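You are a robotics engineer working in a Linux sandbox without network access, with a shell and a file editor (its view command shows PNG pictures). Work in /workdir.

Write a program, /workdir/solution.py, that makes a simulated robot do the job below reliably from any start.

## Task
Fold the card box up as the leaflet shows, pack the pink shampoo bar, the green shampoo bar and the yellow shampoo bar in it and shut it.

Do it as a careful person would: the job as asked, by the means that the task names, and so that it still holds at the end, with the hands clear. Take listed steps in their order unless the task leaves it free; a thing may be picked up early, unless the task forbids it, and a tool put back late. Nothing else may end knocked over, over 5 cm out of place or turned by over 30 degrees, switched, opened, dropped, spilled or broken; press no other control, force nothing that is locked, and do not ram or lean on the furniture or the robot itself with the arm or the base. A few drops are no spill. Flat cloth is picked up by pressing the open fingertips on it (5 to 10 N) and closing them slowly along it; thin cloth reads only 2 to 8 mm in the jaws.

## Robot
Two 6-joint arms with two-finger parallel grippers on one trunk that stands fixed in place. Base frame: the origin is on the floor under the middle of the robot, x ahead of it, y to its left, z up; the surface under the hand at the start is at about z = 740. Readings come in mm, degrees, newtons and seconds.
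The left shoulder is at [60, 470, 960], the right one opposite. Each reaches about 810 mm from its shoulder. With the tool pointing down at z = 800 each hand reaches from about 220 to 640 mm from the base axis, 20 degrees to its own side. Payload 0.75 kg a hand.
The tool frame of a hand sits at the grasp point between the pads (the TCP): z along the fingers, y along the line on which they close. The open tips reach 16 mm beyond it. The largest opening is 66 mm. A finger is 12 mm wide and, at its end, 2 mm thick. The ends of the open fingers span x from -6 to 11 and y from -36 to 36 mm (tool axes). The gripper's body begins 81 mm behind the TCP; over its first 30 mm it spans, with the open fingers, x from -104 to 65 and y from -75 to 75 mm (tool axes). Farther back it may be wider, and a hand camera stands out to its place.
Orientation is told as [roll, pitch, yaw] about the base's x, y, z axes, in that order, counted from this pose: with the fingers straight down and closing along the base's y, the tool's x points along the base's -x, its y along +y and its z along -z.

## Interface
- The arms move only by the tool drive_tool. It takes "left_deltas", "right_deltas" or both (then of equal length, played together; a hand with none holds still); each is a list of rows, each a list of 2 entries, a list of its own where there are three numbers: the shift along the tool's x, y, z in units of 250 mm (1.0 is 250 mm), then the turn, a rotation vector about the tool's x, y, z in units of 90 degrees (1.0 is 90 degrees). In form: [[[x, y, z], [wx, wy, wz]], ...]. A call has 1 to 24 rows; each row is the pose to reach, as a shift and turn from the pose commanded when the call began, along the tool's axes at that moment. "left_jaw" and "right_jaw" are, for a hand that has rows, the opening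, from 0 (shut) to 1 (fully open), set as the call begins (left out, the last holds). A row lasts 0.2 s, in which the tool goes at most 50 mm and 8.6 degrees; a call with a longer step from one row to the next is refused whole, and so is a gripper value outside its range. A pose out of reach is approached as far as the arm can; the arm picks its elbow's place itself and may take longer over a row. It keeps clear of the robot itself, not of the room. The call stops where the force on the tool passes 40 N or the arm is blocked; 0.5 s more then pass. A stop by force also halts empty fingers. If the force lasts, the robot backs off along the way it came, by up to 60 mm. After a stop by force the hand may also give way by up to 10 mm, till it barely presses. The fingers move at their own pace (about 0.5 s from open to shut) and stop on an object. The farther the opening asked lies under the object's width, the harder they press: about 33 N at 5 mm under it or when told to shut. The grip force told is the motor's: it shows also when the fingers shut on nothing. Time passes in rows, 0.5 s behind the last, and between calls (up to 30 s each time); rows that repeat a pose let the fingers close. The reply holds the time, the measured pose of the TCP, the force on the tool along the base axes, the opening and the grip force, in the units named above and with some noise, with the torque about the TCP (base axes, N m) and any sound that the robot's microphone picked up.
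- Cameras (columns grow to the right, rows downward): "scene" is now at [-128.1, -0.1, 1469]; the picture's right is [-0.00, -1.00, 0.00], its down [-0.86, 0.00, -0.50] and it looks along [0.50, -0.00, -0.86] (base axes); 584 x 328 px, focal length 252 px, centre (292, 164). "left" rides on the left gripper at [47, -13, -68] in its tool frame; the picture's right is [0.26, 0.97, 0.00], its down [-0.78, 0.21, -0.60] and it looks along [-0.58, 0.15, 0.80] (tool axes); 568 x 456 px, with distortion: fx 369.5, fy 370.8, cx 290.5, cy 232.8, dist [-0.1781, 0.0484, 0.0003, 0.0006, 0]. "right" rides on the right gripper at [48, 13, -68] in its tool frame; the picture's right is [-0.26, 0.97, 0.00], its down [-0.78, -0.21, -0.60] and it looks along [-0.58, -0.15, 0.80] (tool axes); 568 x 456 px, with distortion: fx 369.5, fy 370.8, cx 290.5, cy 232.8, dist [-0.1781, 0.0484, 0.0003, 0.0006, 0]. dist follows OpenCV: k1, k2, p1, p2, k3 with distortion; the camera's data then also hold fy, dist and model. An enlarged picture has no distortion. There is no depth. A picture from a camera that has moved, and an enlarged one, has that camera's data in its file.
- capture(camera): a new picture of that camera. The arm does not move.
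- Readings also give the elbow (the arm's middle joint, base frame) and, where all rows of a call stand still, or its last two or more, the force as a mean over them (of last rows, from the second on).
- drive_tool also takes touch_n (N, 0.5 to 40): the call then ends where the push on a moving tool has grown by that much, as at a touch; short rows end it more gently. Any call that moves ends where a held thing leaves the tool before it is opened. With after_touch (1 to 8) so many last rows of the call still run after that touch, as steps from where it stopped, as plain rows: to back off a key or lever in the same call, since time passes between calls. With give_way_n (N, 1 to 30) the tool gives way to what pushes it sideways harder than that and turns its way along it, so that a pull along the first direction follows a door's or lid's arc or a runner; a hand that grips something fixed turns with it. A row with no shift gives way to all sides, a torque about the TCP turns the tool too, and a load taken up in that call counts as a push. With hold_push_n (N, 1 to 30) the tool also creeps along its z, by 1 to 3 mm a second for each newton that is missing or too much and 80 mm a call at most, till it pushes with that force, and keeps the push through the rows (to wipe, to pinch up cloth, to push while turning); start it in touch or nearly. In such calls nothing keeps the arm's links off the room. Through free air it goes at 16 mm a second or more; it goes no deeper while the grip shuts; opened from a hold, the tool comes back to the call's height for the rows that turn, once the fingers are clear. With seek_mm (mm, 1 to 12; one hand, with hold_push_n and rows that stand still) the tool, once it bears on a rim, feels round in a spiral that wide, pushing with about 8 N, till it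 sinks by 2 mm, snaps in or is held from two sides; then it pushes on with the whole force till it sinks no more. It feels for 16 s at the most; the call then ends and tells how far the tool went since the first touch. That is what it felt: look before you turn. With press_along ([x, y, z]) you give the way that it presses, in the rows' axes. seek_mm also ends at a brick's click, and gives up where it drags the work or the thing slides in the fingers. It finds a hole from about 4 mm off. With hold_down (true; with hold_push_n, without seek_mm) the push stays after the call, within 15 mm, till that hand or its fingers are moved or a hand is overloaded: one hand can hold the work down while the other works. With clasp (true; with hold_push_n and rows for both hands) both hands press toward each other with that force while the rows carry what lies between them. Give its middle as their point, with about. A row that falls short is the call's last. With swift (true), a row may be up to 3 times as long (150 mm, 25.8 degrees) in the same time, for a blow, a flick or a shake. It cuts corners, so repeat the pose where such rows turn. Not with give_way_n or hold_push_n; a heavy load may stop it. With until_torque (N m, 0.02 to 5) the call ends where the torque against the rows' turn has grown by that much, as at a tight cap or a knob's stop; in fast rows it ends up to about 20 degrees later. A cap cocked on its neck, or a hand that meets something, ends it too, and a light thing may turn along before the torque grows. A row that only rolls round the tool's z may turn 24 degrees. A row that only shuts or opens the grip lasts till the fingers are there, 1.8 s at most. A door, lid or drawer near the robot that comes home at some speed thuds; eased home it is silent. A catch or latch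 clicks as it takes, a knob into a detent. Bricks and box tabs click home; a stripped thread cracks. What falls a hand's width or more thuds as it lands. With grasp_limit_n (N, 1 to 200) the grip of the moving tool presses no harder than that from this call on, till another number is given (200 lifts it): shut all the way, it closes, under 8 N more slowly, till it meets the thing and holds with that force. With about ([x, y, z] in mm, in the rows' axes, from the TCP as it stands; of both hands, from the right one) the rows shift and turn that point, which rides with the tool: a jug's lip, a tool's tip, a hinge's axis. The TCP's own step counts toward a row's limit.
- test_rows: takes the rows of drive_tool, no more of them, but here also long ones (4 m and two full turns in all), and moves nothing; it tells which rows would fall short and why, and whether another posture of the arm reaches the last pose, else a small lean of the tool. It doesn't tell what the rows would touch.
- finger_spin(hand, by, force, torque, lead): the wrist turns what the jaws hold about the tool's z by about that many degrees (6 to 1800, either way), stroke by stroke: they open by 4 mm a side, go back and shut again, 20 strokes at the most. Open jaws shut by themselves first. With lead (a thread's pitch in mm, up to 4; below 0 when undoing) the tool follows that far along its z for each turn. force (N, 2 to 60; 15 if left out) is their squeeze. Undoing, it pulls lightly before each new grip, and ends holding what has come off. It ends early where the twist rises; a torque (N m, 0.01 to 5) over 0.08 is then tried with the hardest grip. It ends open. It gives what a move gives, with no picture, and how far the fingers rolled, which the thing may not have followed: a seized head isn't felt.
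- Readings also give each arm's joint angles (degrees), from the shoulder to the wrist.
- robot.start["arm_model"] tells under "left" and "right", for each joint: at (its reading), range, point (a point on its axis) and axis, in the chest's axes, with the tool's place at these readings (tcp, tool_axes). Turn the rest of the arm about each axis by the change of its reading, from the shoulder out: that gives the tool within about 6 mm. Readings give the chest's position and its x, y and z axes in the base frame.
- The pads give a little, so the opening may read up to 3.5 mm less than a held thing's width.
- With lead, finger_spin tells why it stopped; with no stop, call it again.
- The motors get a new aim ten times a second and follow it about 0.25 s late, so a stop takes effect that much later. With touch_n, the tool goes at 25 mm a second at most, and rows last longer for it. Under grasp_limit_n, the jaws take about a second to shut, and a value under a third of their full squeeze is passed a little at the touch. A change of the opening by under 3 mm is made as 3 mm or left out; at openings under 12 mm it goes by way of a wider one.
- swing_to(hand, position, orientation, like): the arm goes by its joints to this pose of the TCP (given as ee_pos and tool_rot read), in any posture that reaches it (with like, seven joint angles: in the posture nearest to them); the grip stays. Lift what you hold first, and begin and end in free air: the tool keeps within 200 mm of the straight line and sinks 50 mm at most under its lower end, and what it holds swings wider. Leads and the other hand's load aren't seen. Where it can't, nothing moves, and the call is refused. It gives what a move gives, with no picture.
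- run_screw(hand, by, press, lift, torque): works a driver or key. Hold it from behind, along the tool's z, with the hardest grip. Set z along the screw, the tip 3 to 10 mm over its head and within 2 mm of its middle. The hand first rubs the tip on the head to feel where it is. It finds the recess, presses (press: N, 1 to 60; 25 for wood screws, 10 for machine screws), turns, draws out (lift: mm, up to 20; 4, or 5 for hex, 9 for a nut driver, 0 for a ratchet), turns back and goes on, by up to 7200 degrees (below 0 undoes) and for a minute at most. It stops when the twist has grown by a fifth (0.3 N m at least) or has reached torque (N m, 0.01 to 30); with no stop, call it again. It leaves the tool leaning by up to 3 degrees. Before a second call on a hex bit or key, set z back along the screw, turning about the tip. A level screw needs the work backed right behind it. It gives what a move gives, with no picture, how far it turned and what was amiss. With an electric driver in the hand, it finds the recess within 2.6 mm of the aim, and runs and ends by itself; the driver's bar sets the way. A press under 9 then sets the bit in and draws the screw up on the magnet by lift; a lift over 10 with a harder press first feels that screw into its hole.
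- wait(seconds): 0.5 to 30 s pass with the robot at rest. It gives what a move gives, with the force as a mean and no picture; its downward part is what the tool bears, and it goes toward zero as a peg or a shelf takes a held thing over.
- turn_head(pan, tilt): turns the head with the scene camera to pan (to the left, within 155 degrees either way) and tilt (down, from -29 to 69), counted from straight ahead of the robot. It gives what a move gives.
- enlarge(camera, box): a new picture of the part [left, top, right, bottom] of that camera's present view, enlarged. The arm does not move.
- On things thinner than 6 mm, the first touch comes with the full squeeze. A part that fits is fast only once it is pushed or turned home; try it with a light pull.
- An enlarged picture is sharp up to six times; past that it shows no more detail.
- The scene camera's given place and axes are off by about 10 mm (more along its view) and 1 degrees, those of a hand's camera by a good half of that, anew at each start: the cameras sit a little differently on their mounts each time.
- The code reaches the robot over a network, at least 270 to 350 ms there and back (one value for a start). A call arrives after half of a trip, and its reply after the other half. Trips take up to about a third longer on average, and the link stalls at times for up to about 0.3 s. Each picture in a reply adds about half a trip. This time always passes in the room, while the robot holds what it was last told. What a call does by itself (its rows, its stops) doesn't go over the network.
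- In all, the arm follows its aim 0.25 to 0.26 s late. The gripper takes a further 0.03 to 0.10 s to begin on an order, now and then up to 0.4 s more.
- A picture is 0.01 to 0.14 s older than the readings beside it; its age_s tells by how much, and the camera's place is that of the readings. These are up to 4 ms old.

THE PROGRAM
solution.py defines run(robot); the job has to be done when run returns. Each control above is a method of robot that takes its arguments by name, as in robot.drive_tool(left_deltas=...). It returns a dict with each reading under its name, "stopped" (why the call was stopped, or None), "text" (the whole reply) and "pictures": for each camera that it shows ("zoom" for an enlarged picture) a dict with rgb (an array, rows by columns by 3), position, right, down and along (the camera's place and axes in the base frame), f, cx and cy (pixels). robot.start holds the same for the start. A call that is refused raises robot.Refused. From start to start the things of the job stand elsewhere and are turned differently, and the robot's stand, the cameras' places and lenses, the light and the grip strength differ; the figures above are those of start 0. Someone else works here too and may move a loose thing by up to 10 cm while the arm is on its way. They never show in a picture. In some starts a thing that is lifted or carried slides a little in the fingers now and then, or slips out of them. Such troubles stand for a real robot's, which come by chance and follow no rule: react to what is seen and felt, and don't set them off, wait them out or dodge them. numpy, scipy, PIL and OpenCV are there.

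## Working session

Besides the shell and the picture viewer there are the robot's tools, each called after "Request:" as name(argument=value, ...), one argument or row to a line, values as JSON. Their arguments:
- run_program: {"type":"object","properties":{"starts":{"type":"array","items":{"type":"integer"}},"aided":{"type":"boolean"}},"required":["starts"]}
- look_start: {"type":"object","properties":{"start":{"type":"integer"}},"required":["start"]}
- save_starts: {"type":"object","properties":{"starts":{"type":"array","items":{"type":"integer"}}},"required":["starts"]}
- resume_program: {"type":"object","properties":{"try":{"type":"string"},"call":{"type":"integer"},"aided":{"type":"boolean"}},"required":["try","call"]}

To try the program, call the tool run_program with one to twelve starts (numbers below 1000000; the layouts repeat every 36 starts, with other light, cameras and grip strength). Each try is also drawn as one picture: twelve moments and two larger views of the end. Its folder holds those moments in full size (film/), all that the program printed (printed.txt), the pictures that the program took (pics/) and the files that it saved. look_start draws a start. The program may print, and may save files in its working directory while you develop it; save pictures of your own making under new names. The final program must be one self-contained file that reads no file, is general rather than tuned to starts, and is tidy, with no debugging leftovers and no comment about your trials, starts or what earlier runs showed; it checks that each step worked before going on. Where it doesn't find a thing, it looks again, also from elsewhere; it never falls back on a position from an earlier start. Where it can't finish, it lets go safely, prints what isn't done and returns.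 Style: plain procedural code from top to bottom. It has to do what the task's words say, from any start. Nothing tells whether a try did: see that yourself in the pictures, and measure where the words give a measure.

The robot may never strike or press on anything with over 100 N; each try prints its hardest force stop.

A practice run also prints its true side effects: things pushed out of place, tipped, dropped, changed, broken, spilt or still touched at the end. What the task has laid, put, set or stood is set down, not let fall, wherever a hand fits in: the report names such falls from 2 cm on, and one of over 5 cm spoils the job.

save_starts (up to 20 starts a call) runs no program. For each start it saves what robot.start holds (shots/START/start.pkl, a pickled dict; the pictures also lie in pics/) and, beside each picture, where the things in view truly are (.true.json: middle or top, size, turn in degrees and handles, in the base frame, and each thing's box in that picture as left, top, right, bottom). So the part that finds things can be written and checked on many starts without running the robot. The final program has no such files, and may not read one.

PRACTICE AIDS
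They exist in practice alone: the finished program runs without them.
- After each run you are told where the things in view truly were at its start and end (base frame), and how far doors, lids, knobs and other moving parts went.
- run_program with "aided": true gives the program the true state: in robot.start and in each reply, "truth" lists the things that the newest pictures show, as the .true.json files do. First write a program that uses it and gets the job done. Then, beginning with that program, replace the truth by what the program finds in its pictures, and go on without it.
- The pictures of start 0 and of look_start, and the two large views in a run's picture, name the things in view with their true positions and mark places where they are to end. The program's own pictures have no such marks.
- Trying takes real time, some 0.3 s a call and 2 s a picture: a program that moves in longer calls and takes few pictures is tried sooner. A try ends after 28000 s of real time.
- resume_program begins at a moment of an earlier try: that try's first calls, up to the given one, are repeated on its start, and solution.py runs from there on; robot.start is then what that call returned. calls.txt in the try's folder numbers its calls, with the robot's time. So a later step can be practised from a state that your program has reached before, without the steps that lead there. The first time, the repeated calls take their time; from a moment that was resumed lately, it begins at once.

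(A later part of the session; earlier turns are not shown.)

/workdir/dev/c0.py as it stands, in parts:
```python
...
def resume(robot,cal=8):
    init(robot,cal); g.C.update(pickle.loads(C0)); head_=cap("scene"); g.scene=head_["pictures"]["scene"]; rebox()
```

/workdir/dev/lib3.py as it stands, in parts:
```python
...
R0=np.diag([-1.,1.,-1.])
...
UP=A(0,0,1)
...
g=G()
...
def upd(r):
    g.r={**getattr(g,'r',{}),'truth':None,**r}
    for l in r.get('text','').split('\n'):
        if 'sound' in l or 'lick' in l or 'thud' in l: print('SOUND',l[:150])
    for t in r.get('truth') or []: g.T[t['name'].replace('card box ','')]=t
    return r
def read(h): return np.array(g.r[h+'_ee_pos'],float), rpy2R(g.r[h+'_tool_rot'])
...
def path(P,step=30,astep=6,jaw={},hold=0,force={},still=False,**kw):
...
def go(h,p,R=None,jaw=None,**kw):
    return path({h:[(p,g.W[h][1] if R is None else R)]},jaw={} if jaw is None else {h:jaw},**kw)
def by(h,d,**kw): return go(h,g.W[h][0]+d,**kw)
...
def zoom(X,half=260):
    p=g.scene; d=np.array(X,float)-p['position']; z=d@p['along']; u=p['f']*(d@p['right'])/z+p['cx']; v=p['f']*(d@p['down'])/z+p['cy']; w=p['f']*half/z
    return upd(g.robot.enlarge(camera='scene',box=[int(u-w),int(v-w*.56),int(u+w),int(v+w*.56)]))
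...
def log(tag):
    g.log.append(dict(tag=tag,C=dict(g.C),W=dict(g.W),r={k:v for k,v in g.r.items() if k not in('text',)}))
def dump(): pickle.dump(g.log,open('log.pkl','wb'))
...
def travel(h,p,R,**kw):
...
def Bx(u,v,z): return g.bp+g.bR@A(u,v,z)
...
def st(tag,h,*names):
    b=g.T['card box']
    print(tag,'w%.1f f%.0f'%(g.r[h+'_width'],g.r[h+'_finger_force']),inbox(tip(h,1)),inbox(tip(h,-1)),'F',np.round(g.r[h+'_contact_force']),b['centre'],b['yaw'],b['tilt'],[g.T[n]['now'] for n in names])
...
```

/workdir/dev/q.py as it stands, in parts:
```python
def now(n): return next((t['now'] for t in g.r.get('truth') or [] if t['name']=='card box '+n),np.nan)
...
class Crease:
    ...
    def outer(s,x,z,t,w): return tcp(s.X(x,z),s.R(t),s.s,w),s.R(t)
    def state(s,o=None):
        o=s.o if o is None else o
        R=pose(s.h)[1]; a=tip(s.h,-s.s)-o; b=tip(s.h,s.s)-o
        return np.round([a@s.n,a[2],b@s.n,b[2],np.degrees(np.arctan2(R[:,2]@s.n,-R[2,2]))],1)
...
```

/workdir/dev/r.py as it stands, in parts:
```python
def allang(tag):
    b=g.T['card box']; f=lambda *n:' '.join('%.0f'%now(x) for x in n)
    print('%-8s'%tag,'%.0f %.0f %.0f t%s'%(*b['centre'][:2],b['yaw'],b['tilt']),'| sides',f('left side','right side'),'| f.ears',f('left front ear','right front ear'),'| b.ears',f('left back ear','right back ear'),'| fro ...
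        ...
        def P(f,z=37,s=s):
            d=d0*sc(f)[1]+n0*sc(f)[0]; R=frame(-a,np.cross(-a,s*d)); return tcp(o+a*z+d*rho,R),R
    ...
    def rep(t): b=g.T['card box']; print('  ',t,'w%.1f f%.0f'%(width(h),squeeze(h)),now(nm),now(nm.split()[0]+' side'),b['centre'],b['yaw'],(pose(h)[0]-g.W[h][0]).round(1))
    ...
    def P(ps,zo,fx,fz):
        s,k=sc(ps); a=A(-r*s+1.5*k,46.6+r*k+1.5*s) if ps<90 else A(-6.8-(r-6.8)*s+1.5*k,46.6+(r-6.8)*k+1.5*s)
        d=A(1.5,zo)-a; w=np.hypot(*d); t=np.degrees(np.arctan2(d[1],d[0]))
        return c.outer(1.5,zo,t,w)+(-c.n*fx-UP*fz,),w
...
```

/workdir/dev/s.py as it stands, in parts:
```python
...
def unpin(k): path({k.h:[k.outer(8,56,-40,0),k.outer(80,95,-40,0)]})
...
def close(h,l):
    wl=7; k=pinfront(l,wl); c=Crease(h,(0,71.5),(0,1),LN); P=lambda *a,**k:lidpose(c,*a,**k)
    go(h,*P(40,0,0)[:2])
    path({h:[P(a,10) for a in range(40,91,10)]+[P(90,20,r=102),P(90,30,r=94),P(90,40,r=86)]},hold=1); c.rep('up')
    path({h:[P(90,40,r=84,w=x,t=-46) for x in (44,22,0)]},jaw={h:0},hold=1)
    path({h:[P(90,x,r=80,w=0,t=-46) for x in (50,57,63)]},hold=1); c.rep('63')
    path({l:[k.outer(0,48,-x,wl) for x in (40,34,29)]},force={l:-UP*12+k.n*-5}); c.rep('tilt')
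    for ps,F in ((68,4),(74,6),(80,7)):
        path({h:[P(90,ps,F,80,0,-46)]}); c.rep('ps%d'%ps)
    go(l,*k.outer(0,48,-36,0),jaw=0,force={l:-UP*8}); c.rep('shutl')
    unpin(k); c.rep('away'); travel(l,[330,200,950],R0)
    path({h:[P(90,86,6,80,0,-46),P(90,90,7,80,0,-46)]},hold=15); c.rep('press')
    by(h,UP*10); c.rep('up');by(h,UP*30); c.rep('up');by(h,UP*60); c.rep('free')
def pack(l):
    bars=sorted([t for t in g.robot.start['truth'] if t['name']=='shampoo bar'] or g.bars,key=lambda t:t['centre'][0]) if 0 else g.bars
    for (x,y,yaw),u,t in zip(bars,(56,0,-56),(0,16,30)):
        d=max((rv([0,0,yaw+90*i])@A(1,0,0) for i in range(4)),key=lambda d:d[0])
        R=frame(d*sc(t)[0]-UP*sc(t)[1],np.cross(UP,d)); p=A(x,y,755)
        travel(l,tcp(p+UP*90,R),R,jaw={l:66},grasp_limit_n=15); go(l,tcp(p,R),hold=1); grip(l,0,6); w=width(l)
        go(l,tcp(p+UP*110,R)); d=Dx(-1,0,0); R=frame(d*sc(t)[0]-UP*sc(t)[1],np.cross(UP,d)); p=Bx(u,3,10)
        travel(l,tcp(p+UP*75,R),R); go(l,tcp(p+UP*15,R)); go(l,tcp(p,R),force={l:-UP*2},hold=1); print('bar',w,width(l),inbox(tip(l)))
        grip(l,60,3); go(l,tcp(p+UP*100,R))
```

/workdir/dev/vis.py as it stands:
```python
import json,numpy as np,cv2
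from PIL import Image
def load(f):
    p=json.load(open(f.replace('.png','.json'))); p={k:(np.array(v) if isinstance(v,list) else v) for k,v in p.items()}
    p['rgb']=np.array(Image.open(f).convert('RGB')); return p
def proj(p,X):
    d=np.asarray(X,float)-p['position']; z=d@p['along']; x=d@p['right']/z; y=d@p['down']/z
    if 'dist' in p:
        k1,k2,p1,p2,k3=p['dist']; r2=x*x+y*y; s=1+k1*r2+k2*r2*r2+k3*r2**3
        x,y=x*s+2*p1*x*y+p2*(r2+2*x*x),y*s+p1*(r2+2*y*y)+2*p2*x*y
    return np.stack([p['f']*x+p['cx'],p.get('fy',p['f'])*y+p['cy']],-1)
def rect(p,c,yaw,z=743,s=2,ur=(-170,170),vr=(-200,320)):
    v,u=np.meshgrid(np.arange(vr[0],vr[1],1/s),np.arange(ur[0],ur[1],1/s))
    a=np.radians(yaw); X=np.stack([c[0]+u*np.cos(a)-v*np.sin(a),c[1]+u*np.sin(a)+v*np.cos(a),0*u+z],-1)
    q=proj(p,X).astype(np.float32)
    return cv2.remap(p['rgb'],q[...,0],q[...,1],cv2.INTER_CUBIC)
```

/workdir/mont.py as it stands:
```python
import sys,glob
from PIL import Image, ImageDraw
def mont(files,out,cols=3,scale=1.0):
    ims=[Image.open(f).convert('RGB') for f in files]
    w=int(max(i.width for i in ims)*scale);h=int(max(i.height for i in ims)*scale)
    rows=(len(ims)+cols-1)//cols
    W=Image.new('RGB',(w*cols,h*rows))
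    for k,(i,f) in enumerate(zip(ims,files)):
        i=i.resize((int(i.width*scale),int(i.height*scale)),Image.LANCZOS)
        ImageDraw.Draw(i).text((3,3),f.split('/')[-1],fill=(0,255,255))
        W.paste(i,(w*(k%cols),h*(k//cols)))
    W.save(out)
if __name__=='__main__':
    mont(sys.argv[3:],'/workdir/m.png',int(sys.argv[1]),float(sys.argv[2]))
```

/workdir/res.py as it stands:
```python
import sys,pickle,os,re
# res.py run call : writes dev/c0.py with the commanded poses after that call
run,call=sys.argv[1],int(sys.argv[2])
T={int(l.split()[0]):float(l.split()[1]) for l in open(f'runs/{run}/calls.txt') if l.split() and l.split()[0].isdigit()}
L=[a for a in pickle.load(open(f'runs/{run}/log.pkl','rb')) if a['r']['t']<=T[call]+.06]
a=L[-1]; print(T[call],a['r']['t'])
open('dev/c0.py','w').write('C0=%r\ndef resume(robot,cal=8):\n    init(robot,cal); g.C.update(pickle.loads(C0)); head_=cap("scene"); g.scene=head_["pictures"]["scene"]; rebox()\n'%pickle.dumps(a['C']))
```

Request:
resume_program(
  try="078_start8",
  call=293,
  aided=true,
)

```text
start 8: the program ran to its end; ended at 856 s after 72 calls; force stops 0; side effects: none; picture: runs/079_start8/film.png
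truly, at the start (base frame, mm): card box middle [400.0, 9.0, 741.0], turned 172.0 degrees; shampoo bar middle [300.0, 353.0, 759.0], turned -102.0 degrees; card box inside top [400.0, 7.0, 743.0], turned 172.0 degrees; shampoo bar middle [386.0, 325.0, 759.0], turned -116.0 degrees; shampoo bar middle [471.0, 297.0, 759.0], turned -105.0 degrees; card box right side middle [282.0, 26.0, 741.0], turned to 0.0 degrees (shut 90.0, open 0.0); card box right back ear middle [269.0, -66.0, 741.0], turned to 0.0 degrees (shut 90.0, open 0.0); card box right front ear middle [297.0, 122.0, 741.0], turned to -0.0 degrees (shut 90.0, open 0.0); drying board middle [386.0, 325.0, 744.0], turned -108.0 degrees; card box back wall middle [387.0, -84.0, 741.0], turned to -0.0 degrees (shut 90.0, open 0.0); card box front wall middle [414.0, 102.0, 741.0], turned to -0.0 degrees (shut 90.0, open 0.0); card box right lid wing middle [265.0, -159.0, 741.0], turned to 0.0 degrees (shut 90.0, open 0.0); card box wall top middle [418.0, 128.0, 741.0], turned to -0.0 degrees (shut 90.0, open 0.0); card box inner wall middle [422.0, 153.0, 741.0], turned to 0.0 degrees (shut 90.0, open 0.0); card box lid middle [374.0, -172.0, 741.0], turned to 0.0 degrees (shut 90.0, open 0.0); card box left side middle [518.0, -8.0, 741.0], turned to 0.0 degrees (shut 90.0, open 0.0)
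truly, at the end (base frame, mm): card box middle [338.0, -61.0, 741.0], turned 178.0 degrees; shampoo bar middle [281.0, -62.0, 754.0], turned -93.0 degrees; card box inside top [338.0, -63.0, 743.0], turned 178.0 degrees; shampoo bar middle [338.0, -62.0, 754.0], turned -93.0 degrees; shampoo bar middle [395.0, -69.0, 754.0], turned -94.0 degrees; card box lid flap middle [336.0, -123.0, 920.0], turned to 31.8 degrees (shut 90.0, open 0.0); card box lid middle [335.0, -148.0, 842.0], turned to 50.2 degrees (shut 90.0, open 0.0); drying board middle [385.0, 323.0, 744.0], turned -109.0 degrees; card box wall top middle [341.0, 7.0, 786.0], turned to 92.7 degrees (shut 90.0, open 0.0); card box left lid wing middle [427.0, -135.0, 841.0], turned to 90.9 degrees (shut 90.0, open 0.0); card box right lid wing middle [244.0, -127.0, 841.0], turned to 92.5 degrees (shut 90.0, open 0.0); card box front wall middle [341.0, 10.0, 764.0], turned to 89.4 degrees (shut 90.0, open 0.0); card box inner wall middle [341.0, 3.0, 764.0], turned to 86.4 degrees (shut 90.0, open 0.0); card box back wall middle [335.0, -147.0, 759.0], turned to 51.1 degrees (shut 90.0, open 0.0); card box left back ear middle [407.0, -133.0, 764.0], turned to 89.4 degrees (shut 90.0, open 0.0); card box right back ear middle [264.0, -128.0, 764.0], turned to 86.8 degrees (shut 90.0, open 0.0)
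truly, parts that move: card box right side turns from 90 (shut) to 0 (open) degrees: 0 at the start, 0 to 89.5 on the way, 89.5 at the end; card box right back ear turns from 90 (shut) to 0 (open) degrees: 0 at the start, 0 to 111.8 on the way, 86.8 at the end; card box right front ear turns from 90 (shut) to 0 (open) degrees: -0 at the start, -0 to -0 on the way, -0 at the end; card box back wall turns from 90 (shut) to 0 (open) degrees: -0 at the start, -0.5 to 91.5 on the way, 51.1 at the end; card box front wall turns from 90 (shut) to 0 (open) degrees: -0 at the start, -0 to 90.6 on the way, 89.4 at the end; card box right lid wing turns from 90 (shut) to 0 (open) degrees: 0 at the start, 0 to 161.5 on the way, 92.5 at the end; card box wall top turns from 90 (shut) to 0 (open) degrees: -0 at the start, -0 to 92.7 on the way, 92.7 at the end; card box inner wall turns from 90 (shut) to 0 (open) degrees: 0 at the start, 0 to 99.7 on the way, 86.4 at the end
slid     323 -55 178 t0 | sides 89 89 | f.ears nan nan | b.ears 92 86 | front 89 82 97 | lid -0 -0 nan 91 93
slid     337 -64 177 t0 | sides 89 89 | f.ears nan nan | b.ears 92 86 | front 89 82 97 | lid 0 -0 nan 91 93
bent   w1.8 f33 [172.9  24.3 174.7  24.7  14.2] F6 336 -66 177  [-0.1, 0.0, 103.7, 91.0, 92.7]
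lifted w1.8 f32 [ 50.5 185.5  51.9 186.7  40. ] F0 335 -67 176 1 [58.1, 13.0, 58.6, 91.0, 92.7]
open   w66.0 f0 [111.  128.5 176.9 131.6   2.7] F-1 335 -67 176  [nan, -0.1, 55.4, 91.0, 92.7]
up     w66.0 f0 [-74.  194.2 -24.9 150.2 -41.8] F1 335 -67 176 1 [90.6, 13.4, 55.2, 91.0, 92.7]
down   w66.0 f0 [ 59.2 153.1 108.1 108.8 -42.1] F3 335 -67 176  [45.5, 1.0, 55.2, 91.0, 92.7]
back     335 -67 176 t0 | sides 89 nan | f.ears nan nan | b.ears 92 87 | front 89 82 97 | lid 45 0 55 91 93
bar 49.4 49.4 [57.7  3.3  7. ]
bar 49.4 49.4 [1.  0.6 5.8]
bar 49.5 49.4 [-53.9   4.9   7.5]
[[277.0, -66.0, 754.0], [334.0, -67.0, 754.0], [391.0, -75.0, 754.0]]
up     w65.8 f0 [-102.1  158.9  -53.4  114.7  -42.2] F4 335 -66 176  [90.6, 38.7, 55.1, 90.9, 92.6]
63     w0.0 f22 [-70.1  83.7 -70.1  83.7 -45.8] F6 335 -66 176  [90.6, 62.5, 54.6, 90.9, 92.6]
tilt   w0.0 f23 [-69.5  86.6 -69.5  86.6 -46.2] F10 336 -66 177  [90.7, 59.6, 77.5, 90.9, 92.6]
ps68   w0.0 f23 [-72.4  80.4 -72.4  80.4 -46.3] F14 337 -66 177  [90.7, 64.8, 85.7, 90.9, 92.6]
ps74   w0.0 f23 [-75.6  70.9 -75.6  70.9 -46.2] F14 337 -67 177  [90.7, 72.4, 91.5, 90.9, 92.6]
ps80   w0.0 f22 [-76.6  69.8 -76.6  69.8 -46.6] F27 337 -67 177  [91.3, 72.2, 94.1, 90.9, 92.6]
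shutl  w0.0 f23 [-78.2  69.7 -78.2  69.7 -46.9] F24 338 -65 177  [91.5, 72.3, 92.6, 90.9, 92.6]
away   w0.0 f23 [-81.3  69.7 -81.3  69.7 -47.1] F19 339 -62 177  [91.2, 72.6, 91.5, 90.9, 92.6]
press  w0.0 f23 [-81.3  50.2 -81.3  50.2 -46.5] F15 338 -62 178  [90.8, 87.4, 9.5, 90.9, 92.6]
up     w0.0 f23 [-81.9  61.8 -81.9  61.8 -46.2] F-5 338 -62 178  [89.8, 80.2, 29.3, 90.9, 92.6]
up     w0.0 f23 [-82.3  92.3 -82.3  92.3 -46.5] F-4 338 -62 178  [83.9, 68.1, 29.7, 90.9, 92.6]
free   w0.0 f24 [-80.2 150.  -80.2 150.  -46.5] F-5 338 -61 178  [70.0, 59.4, 30.1, 90.9, 92.6]
later    338 -61 178 t0 | sides nan nan | f.ears nan nan | b.ears 89 87 | front 89 93 86 | lid 51 50 32 91 92
```

```bash
cd /workdir
python3 - <<'E'
import pickle
L=pickle.load(open('/workdir/runs/079_start8/log.pkl','rb'))
print([(a['r']['t'],a['r']['left_width'],a['r']['right_width']) for a in L[-22:]])
E
tail -24 runs/079_start8/calls.txt | tr '\n' ';' | sed 's/ s drive_tool//g'
```

```text
[(796.3, 49.4, 66.0), (797.8, 60.3, 66.0), (799.4, 60.3, 66.0), (802.6, 7.6, 66.0), (803.9, 7.6, 66.0), (806.2, 6.5, 66.0), (807.2, 6.5, 66.0), (810.2, 6.5, 65.8), (811.9, 6.5, 0.0), (813.7, 6.5, 0.0), (815.4, 7.3, 0.0), (816.6, 7.3, 0.0), (817.6, 7.5, 0.0), (818.6, 7.5, 0.0), (819.9, 0.0, 0.0), (821.6, 0.0, 0.0), (824.1, 0.0, 0.0), (828.3, 0.0, 0.0), (829.4, 0.0, 0.0), (830.4, 0.0, 0.0), (831.6, 0.0, 0.0), (834.3, 0.0, 0.0)]
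342 796.3;343 797.8;344 799.4;345 802.6;346 803.9;347 806.2;348 807.2;349 810.2;350 811.9;351 813.7;352 815.4;353 816.6;354 817.6;355 818.6;356 819.9;357 821.6;358 824.1;359 828.3;360 829.4;361 830.4;362 831.6;363 834.3;364 855.2 s wait;365 855.5 s enlarge;
```

```bash
cd /workdir; python3 res.py 079_start8 344
python3 - <<'E'
s=open('/workdir/dev/s.py').read()
i=s.index("    for ps,F in ((68,4)"); j=s.index("def pack")
s=s[:i]+"""    for ps,F in ((68,3),(74,4),(78,5)):
        path({h:[P(90,ps,F,80,0,-46)]}); c.rep('ps%d'%ps)
    for w,t in ((12,34),(17,38),(22,41)):
        go(l,*k.outer(0,48,-t,w),jaw=w,force={l:-UP*12+k.n*-5},hold=1); c.rep('poke'); print(k.state())
        if now('lid')>76: break
    go(l,*k.outer(0,48,-40,0),jaw=0,force={l:-UP*8}); c.rep('shutl')
    unpin(k); c.rep('away'); travel(l,[330,200,950],R0)
    path({h:[P(90,84,5,80,0,-46),P(90,90,6,80,0,-46)]},hold=15); c.rep('press')
    by(h,UP*10); c.rep('up');by(h,UP*30); c.rep('up');by(h,UP*60); c.rep('free')
"""+s[j:]
s=s.replace("c.rep('tilt')","c.rep('tilt'); print(k.state())")
open('/workdir/dev/s.py','w').write(s)
E
cat > dev/e36.py <<'E'
def run(robot):
    resume(robot); h='right'; l='left'
    try:
        close(h,l); travel('right',[330,-350,950],R0); upd(g.robot.wait(seconds=20)); zoom(Bx(0,0,30),150); allang('later')
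    finally: dump()
E
cat dev/lib3.py dev/q.py dev/r.py dev/s.py dev/c0.py dev/e36.py > solution.py
```

```text
799.4 799.4
```

Request:
resume_program(
  try="079_start8",
  call=344,
  aided=true,
)

```text
start 8: the program ran to its end; ended at 858 s after 23 calls; force stops 0; side effects: none; picture: runs/080_start8/film.png
truly, at the start (base frame, mm): card box middle [400.0, 9.0, 741.0], turned 172.0 degrees; shampoo bar middle [300.0, 353.0, 759.0], turned -102.0 degrees; card box inside top [400.0, 7.0, 743.0], turned 172.0 degrees; shampoo bar middle [386.0, 325.0, 759.0], turned -116.0 degrees; shampoo bar middle [471.0, 297.0, 759.0], turned -105.0 degrees; card box right side middle [282.0, 26.0, 741.0], turned to 0.0 degrees (shut 90.0, open 0.0); card box right back ear middle [269.0, -66.0, 741.0], turned to 0.0 degrees (shut 90.0, open 0.0); card box right front ear middle [297.0, 122.0, 741.0], turned to -0.0 degrees (shut 90.0, open 0.0); drying board middle [386.0, 325.0, 744.0], turned -108.0 degrees; card box back wall middle [387.0, -84.0, 741.0], turned to -0.0 degrees (shut 90.0, open 0.0); card box front wall middle [414.0, 102.0, 741.0], turned to -0.0 degrees (shut 90.0, open 0.0); card box right lid wing middle [265.0, -159.0, 741.0], turned to 0.0 degrees (shut 90.0, open 0.0); card box wall top middle [418.0, 128.0, 741.0], turned to -0.0 degrees (shut 90.0, open 0.0); card box inner wall middle [422.0, 153.0, 741.0], turned to 0.0 degrees (shut 90.0, open 0.0); card box lid middle [374.0, -172.0, 741.0], turned to 0.0 degrees (shut 90.0, open 0.0); card box left side middle [518.0, -8.0, 741.0], turned to 0.0 degrees (shut 90.0, open 0.0)
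truly, at the end (base frame, mm): card box middle [336.0, -69.0, 741.0], turned 177.0 degrees; shampoo bar middle [279.0, -69.0, 754.0], turned -93.0 degrees; card box inside top [336.0, -71.0, 743.0], turned 177.0 degrees; shampoo bar middle [335.0, -70.0, 754.0], turned -93.0 degrees; shampoo bar middle [393.0, -77.0, 754.0], turned -94.0 degrees; drying board middle [385.0, 323.0, 744.0], turned -109.0 degrees; card box wall top middle [340.0, -1.0, 787.0], turned to 86.4 degrees (shut 90.0, open 0.0); card box front wall middle [340.0, 3.0, 764.0], turned to 89.4 degrees (shut 90.0, open 0.0); card box inner wall middle [340.0, -4.0, 765.0], turned to 94.1 degrees (shut 90.0, open 0.0); card box back wall middle [333.0, -141.0, 764.0], turned to 87.4 degrees (shut 90.0, open 0.0); card box lid flap middle [339.0, -8.0, 762.0], turned to 82.7 degrees (shut 90.0, open 0.0); card box lid middle [336.0, -76.0, 784.0], turned to 95.1 degrees (shut 90.0, open 0.0); card box right side middle [240.0, -64.0, 764.0], turned to 89.6 degrees (shut 90.0, open 0.0); card box right lid wing middle [245.0, -69.0, 766.0], turned to 92.1 degrees (shut 90.0, open 0.0); card box left lid wing middle [428.0, -78.0, 766.0], turned to 90.5 degrees (shut 90.0, open 0.0); card box left side middle [433.0, -74.0, 764.0], turned to 89.6 degrees (shut 90.0, open 0.0)
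truly, parts that move: card box right side turns from 90 (shut) to 0 (open) degrees: 0 at the start, 0 to 89.6 on the way, 89.6 at the end; card box right back ear turns from 90 (shut) to 0 (open) degrees: 0 at the start, 0 to 0 on the way, 0 at the end; card box right front ear turns from 90 (shut) to 0 (open) degrees: -0 at the start, -0 to -0 on the way, -0 at the end; card box back wall turns from 90 (shut) to 0 (open) degrees: -0 at the start, -0.3 to 90.9 on the way, 87.4 at the end; card box front wall turns from 90 (shut) to 0 (open) degrees: -0 at the start, -0 to 90.6 on the way, 89.4 at the end; card box right lid wing turns from 90 (shut) to 0 (open) degrees: 0 at the start, 0 to 92.8 on the way, 92.1 at the end; card box wall top turns from 90 (shut) to 0 (open) degrees: -0 at the start, -0 to 86.4 on the way, 86.4 at the end; card box inner wall turns from 90 (shut) to 0 (open) degrees: 0 at the start, 0 to 97.2 on the way, 94.1 at the end
up     w65.8 f0 [-102.1  158.4  -53.3  114.3  -42.1] F3 335 -66 176  [90.6, 38.9, 55.1, 90.9, 92.6]
63     w0.0 f23 [-69.8  83.8 -69.8  83.8 -46. ] F5 335 -67 176  [90.6, 62.5, 54.6, 90.9, 92.6]
tilt   w0.0 f24 [-68.8  87.  -68.8  87.  -46.4] F11 337 -66 177  [90.7, 59.4, 79.3, 90.9, 92.6]
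[ -0.5  49.    3.8  46.6 -28.8]
ps68   w0.0 f23 [-71.8  81.6 -71.8  81.6 -46.5] F14 337 -66 177  [90.7, 63.9, 88.8, 90.9, 92.6]
ps74   w0.0 f24 [-75.4  72.3 -75.4  72.3 -46.3] F13 337 -66 177  [90.7, 71.1, 95.6, 90.9, 92.6]
ps78   w0.0 f24 [-76.3  69.2 -76.3  69.2 -46.5] F19 337 -66 177  [90.9, 73.1, 97.3, 90.9, 92.6]
poke   w0.0 f24 [-74.5  60.  -74.5  60.  -45.7] F7 337 -66 177  [86.8, 84.3, 92.7, 90.9, 92.6]
[ -6.2  53.1   3.1  46.9 -33.6]
shutl  w0.0 f24 [-74.4  59.2 -74.4  59.2 -45.6] F5 336 -69 177  [87.2, 84.8, 91.8, 90.9, 92.6]
away   w0.0 f23 [-74.6  59.1 -74.6  59.1 -45.6] F5 336 -69 177  [87.2, 84.9, 91.8, 90.9, 92.6]
press  w0.0 f23 [-77.3  44.3 -77.3  44.3 -45.7] F8 336 -69 177  [87.8, 94.7, 83.2, 90.5, 92.1]
up     w0.0 f23 [-78.8  57.8 -78.8  57.8 -45.7] F-5 336 -69 177  [87.4, 95.1, 82.7, 90.5, 92.1]
up     w0.0 f23 [-80.1  88.5 -80.1  88.5 -46.2] F-4 336 -69 177  [87.4, 95.1, 82.7, 90.5, 92.1]
free   w0.0 f23 [-79.3 147.7 -79.3 147.7 -46.1] F-5 336 -69 177  [87.4, 95.1, 82.7, 90.5, 92.1]
later    336 -69 177 t0 | sides 90 90 | f.ears nan nan | b.ears nan nan | front 89 86 94 | lid 87 95 83 90 92
```

```bash
cd /workdir; ls runs/080_start8/pics | tail -3; cp $(ls runs/080_start8/pics/*zoom*.png | tail -1) m.png
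```

```text
395_scene.png
418_zoom.json
418_zoom.png
```

View /workdir/m.png

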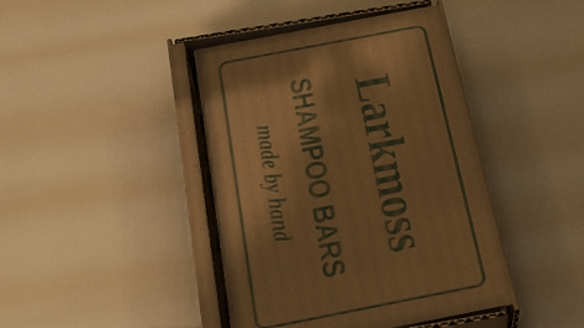

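```bash
cd /workdir; cat t2.py; cat dev/e6.py; cat lay.py | head -20; python3 - <<'E'
import json,glob,pickle
f=sorted(glob.glob('/workdir/shots/3/pics/*'));print(f)
s=pickle.load(open('/workdir/shots/3/start.pkl','rb')); print(s.keys()); print({k:(v if k!='rgb' else v.shape) for k,v in s['pictures']['left'].items()})
E
```

```text
import sys,pickle,time; sys.path.insert(0,'dev')
from lib2 import *; from scipy.optimize import least_squares
np.set_printoptions(precision=2,suppress=True,linewidth=200)
ALL=pickle.load(open('cal.pkl','rb'))
for run in ('013_start8','013_start0'):
  for h in H:
    S=[a for a in ALL if a['run']==run and a['tag'][0]==h and a['tag'][1]=='pic' and a['inl']>0.66]
    for a in S:
        r=a['r']; p,R=np.array(r[h+'_ee_pos']),rpy2R(r[h+'_tool_rot']); a['q']=ik(h,p,R,np.delete(r[h+'_joint angles'],2))
        a['m']=(R.T@(a['rep'][0]-p),R.T@a['rep'][1])
        Rb=np.kron(np.eye(2),a['Rb']); a['W']=np.linalg.cholesky(np.linalg.inv(Rb@a['cov']@Rb.T+np.eye(6)*.1)).T
    print(run,h,len(S),np.mean([a['m'][0] for a in S],0),np.std([a['m'][0] for a in S],0))
    def pred(x,a):
        q=a['q']+x[:6]+sag(h,a['q'])*A(0,x[12],x[13],0,x[14]*10,0)
        p,R=fk(h,q)[:2]; p=p+x[15:18]
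        R=R@rv(x[18:21])
        return p+R@(a['m'][0]+x[6:9]),R@rv(x[9:12])@a['m'][1]
    def res(x,a):
        c=pred(x,a); return np.r_[c[0]-a['cam'][0],np.radians(logR(c[1]@a['cam'][1].T))*200]
    for name,sig in (('joints+mount',[3]*6+[6]*3+[1]*3+[1e-3]*9),('+flex',[3]*6+[6]*3+[1]*3+[1]*3+[1e-3]*6),('+base',[3]*6+[6]*3+[1]*3+[1]*3+[20]*3+[1e-3]*3)):
        f=lambda x:np.r_[np.concatenate([a['W']@res(x,a) for a in S]),x/np.array(sig)]
        o=least_squares(f,np.zeros(21),loss='cauchy',f_scale=2.5)
        E=np.array([res(o.x,a) for a in S])
        print('  ',name,'cost %.0f'%o.cost,o.x[:6],o.x[6:9],o.x[9:12],o.x[12:15],o.x[15:18],'mad',np.median(np.abs(E),0))
def run(robot):
    init(robot)
    rng=np.random.default_rng(1)
    try:
      travel('left',[330,480,1000],R0); travel('right',[330,-480,1000],R0)
      head(-8,55); log(('scene','full'))
      zoom(B(0,60,0),300); log(('scene','zoom'))
      for h,s in (('right',-1),('left',1)):
        k=0
        while k<14:
            X=B(rng.uniform(-80,80),rng.uniform(-110,200),0)
            d=rv([0,0,rng.uniform(0,360)])@A(1,0,0); t=rng.uniform(0,45)
            R=rv(unit(np.cross(-UP,d))*t)@rv([0,0,rng.uniform(0,360)])@R0
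            al=R@CAMR[h][:,2]
            if al[2]>-0.72: continue
            p=X-al*rng.uniform(190,270)-R@CAMP[h]
            q=solve(h,p,R)
            if margin(q)<10 or q[4]<25 or abs(q[3])>80 or abs(q[5])>150 or p[2]<830 or p[0]>480 or p[0]<280 or q[2]<25: continue
            assert np.linalg.norm(fk(h,q)[0]-p)<.5 and np.abs(fk(h,q)[1]-R).max()<.01
            travel(h,p,R,hold=2); cap(h); log((h,'pic')); k+=1
            if k%5==0:
                go(h,p+A(0,0,15),rv([0,0,10])@R); go(h,p,R,hold=2); cap(h); log((h,'pic2'))
                go(h,p-A(0,0,15),rv([0,0,-10])@R); go(h,p,R,hold=2); cap(h); log((h,'pic3'))
        travel(h,[330,s*480,1000],R0)
    finally: dump()
import json,glob,pickle
for s in range(36):
    T={}
    bars=[]
    for c in ['scene','left','right']:
        d=json.load(open(f'shots/{s}/pics/000_{c}.true.json'))
        for t in d['things']:
            if t['name']=='shampoo bar':
                if t['centre'] not in [b[0] for b in bars]: bars.append((t['centre'],t['yaw'],t['size']))
            else: T[t['name']]=t
    b=T.get('card box',{})
    g=lambda n,k:T.get(n,{}).get(k)
    st=pickle.load(open(f'shots/{s}/start.pkl','rb'))
    print(s,b.get('centre'),b.get('yaw'),b.get('size'),'| board',g('drying board','centre'),g('drying board','yaw'),'| leaf',g('box leaflet','centre'),g('box leaflet','yaw'),[(x[0][:2],x[1]) for x in bars], [k for k in T if not k.startswith('card box') and k not in ('drying board','box leaflet')], st['chest position'],st['arm_model']['left']['point'][1], st['pictures']['scene']['position'])
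d=json.load(open(f'shots/1/pics/000_scene.true.json'))
for t in d['things']: print(t)
['/workdir/shots/3/pics/000_left.json', '/workdir/shots/3/pics/000_left.png', '/workdir/shots/3/pics/000_left.true.json', '/workdir/shots/3/pics/000_right.json', '/workdir/shots/3/pics/000_right.png', '/workdir/shots/3/pics/000_right.true.json', '/workdir/shots/3/pics/000_scene.json', '/workdir/shots/3/pics/000_scene.png', '/workdir/shots/3/pics/000_scene.true.json']
dict_keys(['stopped', 'text', 't', 'left_ee_pos', 'left_tool_rot', 'left_contact_force', 'left_wrist_torque', 'left_width', 'left_finger_force', 'left_joint angles', 'left_elbow', 'right_ee_pos', 'right_tool_rot', 'right_contact_force', 'right_wrist_torque', 'right_width', 'right_finger_force', 'right_joint angles', 'right_elbow', 'chest position', 'chest axes', 'head pan, tilt', 'pictures', 'arm_model'])
{'position': array([ 316.9,  192.6, 1119.2]), 'right': array([-0.2537,  0.9672,  0.0173]), 'down': array([0.7865, 0.1958, 0.5858]), 'along': array([ 0.5631,  0.1622, -0.8104]), 'f': 369.5, 'cx': 290.5, 'cy': 232.8, 'fy': 370.8, 'dist': array([-0.1781,  0.0484,  0.0003,  0.0006,  0.    ]), 'model': 'radial', 'age_s': 0.017, 'rgb': (456, 568, 3)}
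```

```bash
cd /workdir; python3 - <<'E'
import json,pickle,numpy as np
for s in range(36):
    T={};bars=[]
    for c in ['scene','left','right']:
        for t in json.load(open(f'shots/{s}/pics/000_{c}.true.json'))['things']:
            if t['name']=='shampoo bar':
                if t['centre'] not in [b[0] for b in bars]: bars.append((t['centre'],t['yaw']))
            else: T[t['name']]=t
    b=T['card box']; d=T['drying board']; L=T.get('box leaflet',{'centre':[0,0,0],'yaw':0}); st=pickle.load(open(f'shots/{s}/start.pkl','rb'))
    I=lambda v:','.join('%d'%x for x in v)
    print(s,I(b['centre']),int(b['yaw']),'|',I(d['centre'][:2]),int(d['yaw']),'|',I(L['centre'][:2]),int(L['yaw']),'|',int(max(np.hypot(x[0][0]-60,x[0][1]-470) for x in bars)),int(min(x[0][0] for x in bars)),'|',I(st['chest position']),'%.0f'%st['pictures']['left']['f'],[k for k in T if not k.startswith('card box') and k not in ('drying board','box leaflet')] or '')
print(T['box leaflet'])
E
```

```text
0 381,-84,741 -178 | 499,220 65 | 0,0 0 | 594 417 | 0,0,960 370 
1 337,-182,741 177 | 411,175 148 | 628,-239 -97 | 479 363 | 0,0,960 370 
2 352,-143,741 -175 | 431,192 26 | 0,0 0 | 544 391 | 0,0,960 370 Traceback (most recent call last):
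  File "<stdin>", line 9, in <module>
KeyError: 'drying board'
```

```bash
cd /workdir; cat > lay.py <<'E'
import json,pickle,numpy as np
for s in range(36):
    T={};bars=[]
    for c in ['scene','left','right']:
        for t in json.load(open(f'shots/{s}/pics/000_{c}.true.json'))['things']:
            if t['name']=='shampoo bar':
                if t['centre'] not in [b[0] for b in bars]: bars.append((t['centre'],t['yaw']))
            else: T[t['name']]=t
    N={'centre':[0,0,0],'yaw':0}; b=T.get('card box',N); d=T.get('drying board',N); L=T.get('box leaflet',N); st=pickle.load(open(f'shots/{s}/start.pkl','rb'))
    I=lambda v:','.join('%d'%x for x in v)
    print(s,I(b['centre']),int(b['yaw']),'|',I(d['centre'][:2]),int(d['yaw']),'|',I(L['centre'][:2]),int(L['yaw']),'|',sorted(int(np.hypot(x[0][0]-60,x[0][1]-470)) for x in bars),'|','%.0f'%st['pictures']['left']['f'],[k for k in T if not k.startswith('card box') and k not in ('drying board','box leaflet')] or '')
    if L is not N: LL=L
print(LL)
E
python3 lay.py; python3 mont.py 3 0.8 shots/{3,12,19,7,22,30}/pics/000_scene.png
```

```text
0 381,-84,741 -178 | 499,220 65 | 0,0 0 | [415, 505, 594] | 370 
1 337,-182,741 177 | 411,175 148 | 628,-239 -97 | [455, 458, 479] | 370 
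2 352,-143,741 -175 | 431,192 26 | 0,0 0 | [385, 463, 544] | 370 
3 372,-110,741 154 | 0,0 0 | 0,0 0 | [401, 489, 578] | 370 
4 409,-84,741 -158 | 0,0 0 | 0,0 0 | [432, 516, 601] | 370 
5 345,-258,741 -147 | 428,122 -68 | 0,0 0 | [475, 506, 550] | 370 
6 305,-66,741 146 | 440,285 -104 | 0,0 0 | [334, 422, 510] | 370 
7 339,-206,741 160 | 561,153 -1 | 0,0 0 | [550, 592, 644] | 370 
8 400,9,741 172 | 386,325 -108 | 0,0 0 | [267, 356, 445] | 370 
9 318,-173,741 176 | 420,193 -11 | 0,0 0 | [421, 454, 501] | 370 
10 337,-142,741 -168 | 482,256 -154 | 0,0 0 | [404, 473, 547] | 370 
11 411,-40,741 -161 | 448,248 115 | 0,0 0 | [401, 447, 504] | 370 
12 361,-182,741 -24 | 436,215 100 | 0,0 0 | [394, 454, 523] | 370 
13 353,-141,741 150 | 495,212 114 | 0,0 0 | [460, 505, 562] | 370 
14 378,-183,741 167 | 502,161 112 | 0,0 0 | [495, 539, 594] | 370 
15 452,-86,741 -150 | 467,179 -86 | 0,0 0 | [434, 500, 571] | 370 
16 399,-133,741 168 | 431,208 5 | 0,0 0 | [403, 454, 517] | 370 
17 323,-81,741 10 | 519,272 114 | 0,0 0 | [443, 499, 564] | 370 
18 357,-114,741 166 | 0,0 0 | 0,0 0 | [408, 498, 588] | 370 
19 419,-299,741 178 | 395,71 14 | 0,0 0 | [441, 520, 603] | 370 
20 332,-37,741 -141 | 428,394 -97 | 0,0 0 | [286, 375, 465] | 370 
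21 367,-77,741 153 | 501,259 -64 | 0,0 0 | [439, 488, 549] | 370 
22 275,-122,741 177 | 422,199 11 | 640,-146 -87 | [389, 452, 522] | 370 
23 339,-200,741 158 | 414,165 -83 | 661,-166 -97 | [411, 467, 532] | 370 
24 344,-198,741 -179 | 436,225 -67 | 0,0 0 | [405, 448, 504] | 370 
25 290,-9,741 164 | 525,255 73 | 0,0 0 | [423, 512, 601] | 370 
26 374,-177,741 -20 | 425,279 -93 | 0,0 0 | [332, 411, 495] | 370 
27 398,-26,741 -172 | 340,348 178 | 0,0 0 | [284, 305, 348] | 370 
28 438,-121,741 -179 | 0,0 0 | 0,0 0 | [537, 555, 585] | 370 
29 387,-220,741 -166 | 414,156 139 | 0,0 0 | [473, 480, 482] | 370 
30 292,-107,741 145 | 516,165 118 | 0,0 0 | [513, 548, 596] | 370 
31 314,-134,741 -178 | 0,0 0 | 677,-230 -83 | [567, 626, 692] | 370 
32 301,-228,741 179 | 445,175 17 | 0,0 0 | [414, 485, 560] | 370 
33 424,-173,741 158 | 548,136 96 | 0,0 0 | [526, 591, 662] | 370 
34 406,-108,741 -159 | 0,0 0 | 0,0 0 | [429, 470, 524] | 370 
35 316,-56,741 160 | 369,282 -30 | 0,0 0 | [361, 370, 374] | 370 
{'name': 'box leaflet', 'centre': [677.0, -230.0, 873.0], 'size': [420.0, 193.0, 265.0], 'yaw': -83.0, 'tilt': 0, 'foot_top_z': [740.0, 1005.0], 'box': [132, 208, 574, 481]}
```

View /workdir/m.png

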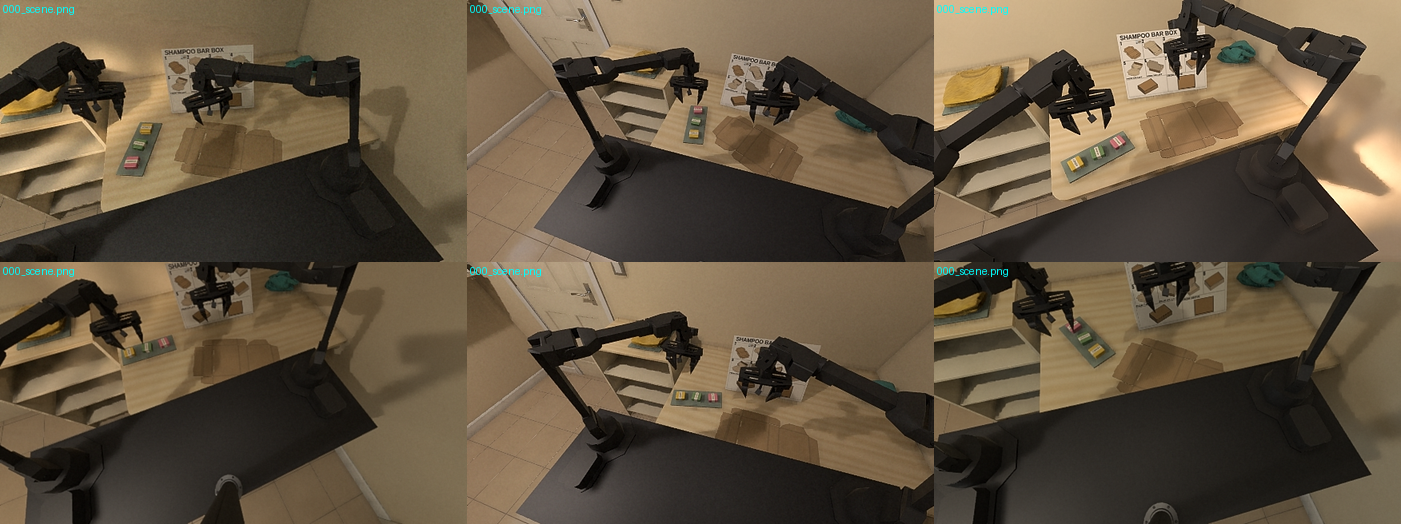

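```bash
cd /workdir; cat > top.py <<'E'
import sys; sys.path.insert(0,'dev')
from vis import *
ims=[]
for s in map(int,sys.argv[1:]):
    p=load(f'shots/{s}/pics/000_scene.png'); k=.2
    y,x=np.meshgrid(np.arange(650,-850,-1/k),np.arange(800,100,-1/k)); q=proj(p,np.stack([x,y,0*x+740],-1)).astype(np.float32)
    im=cv2.remap(p['rgb'],q[...,0],q[...,1],cv2.INTER_CUBIC); im=np.clip(im*(150/np.percentile(im,85)),0,255).astype(np.uint8)
    P=lambda x,y:(int((650-y)*k),int((800-x)*k))
    cv2.rectangle(im,P(500,50),P(200,-500),(0,255,0),1); cv2.putText(im,str(s),(2,14),0,.5,(0,255,255),1); ims.append(im)
while len(ims)%5: ims.append(ims[0]*0)
Image.fromarray(np.vstack([np.hstack(ims[i:i+5]) for i in range(0,len(ims),5)])).save('m.png')
E
python3 top.py $(seq 0 35)
```

```text
(no output)
```

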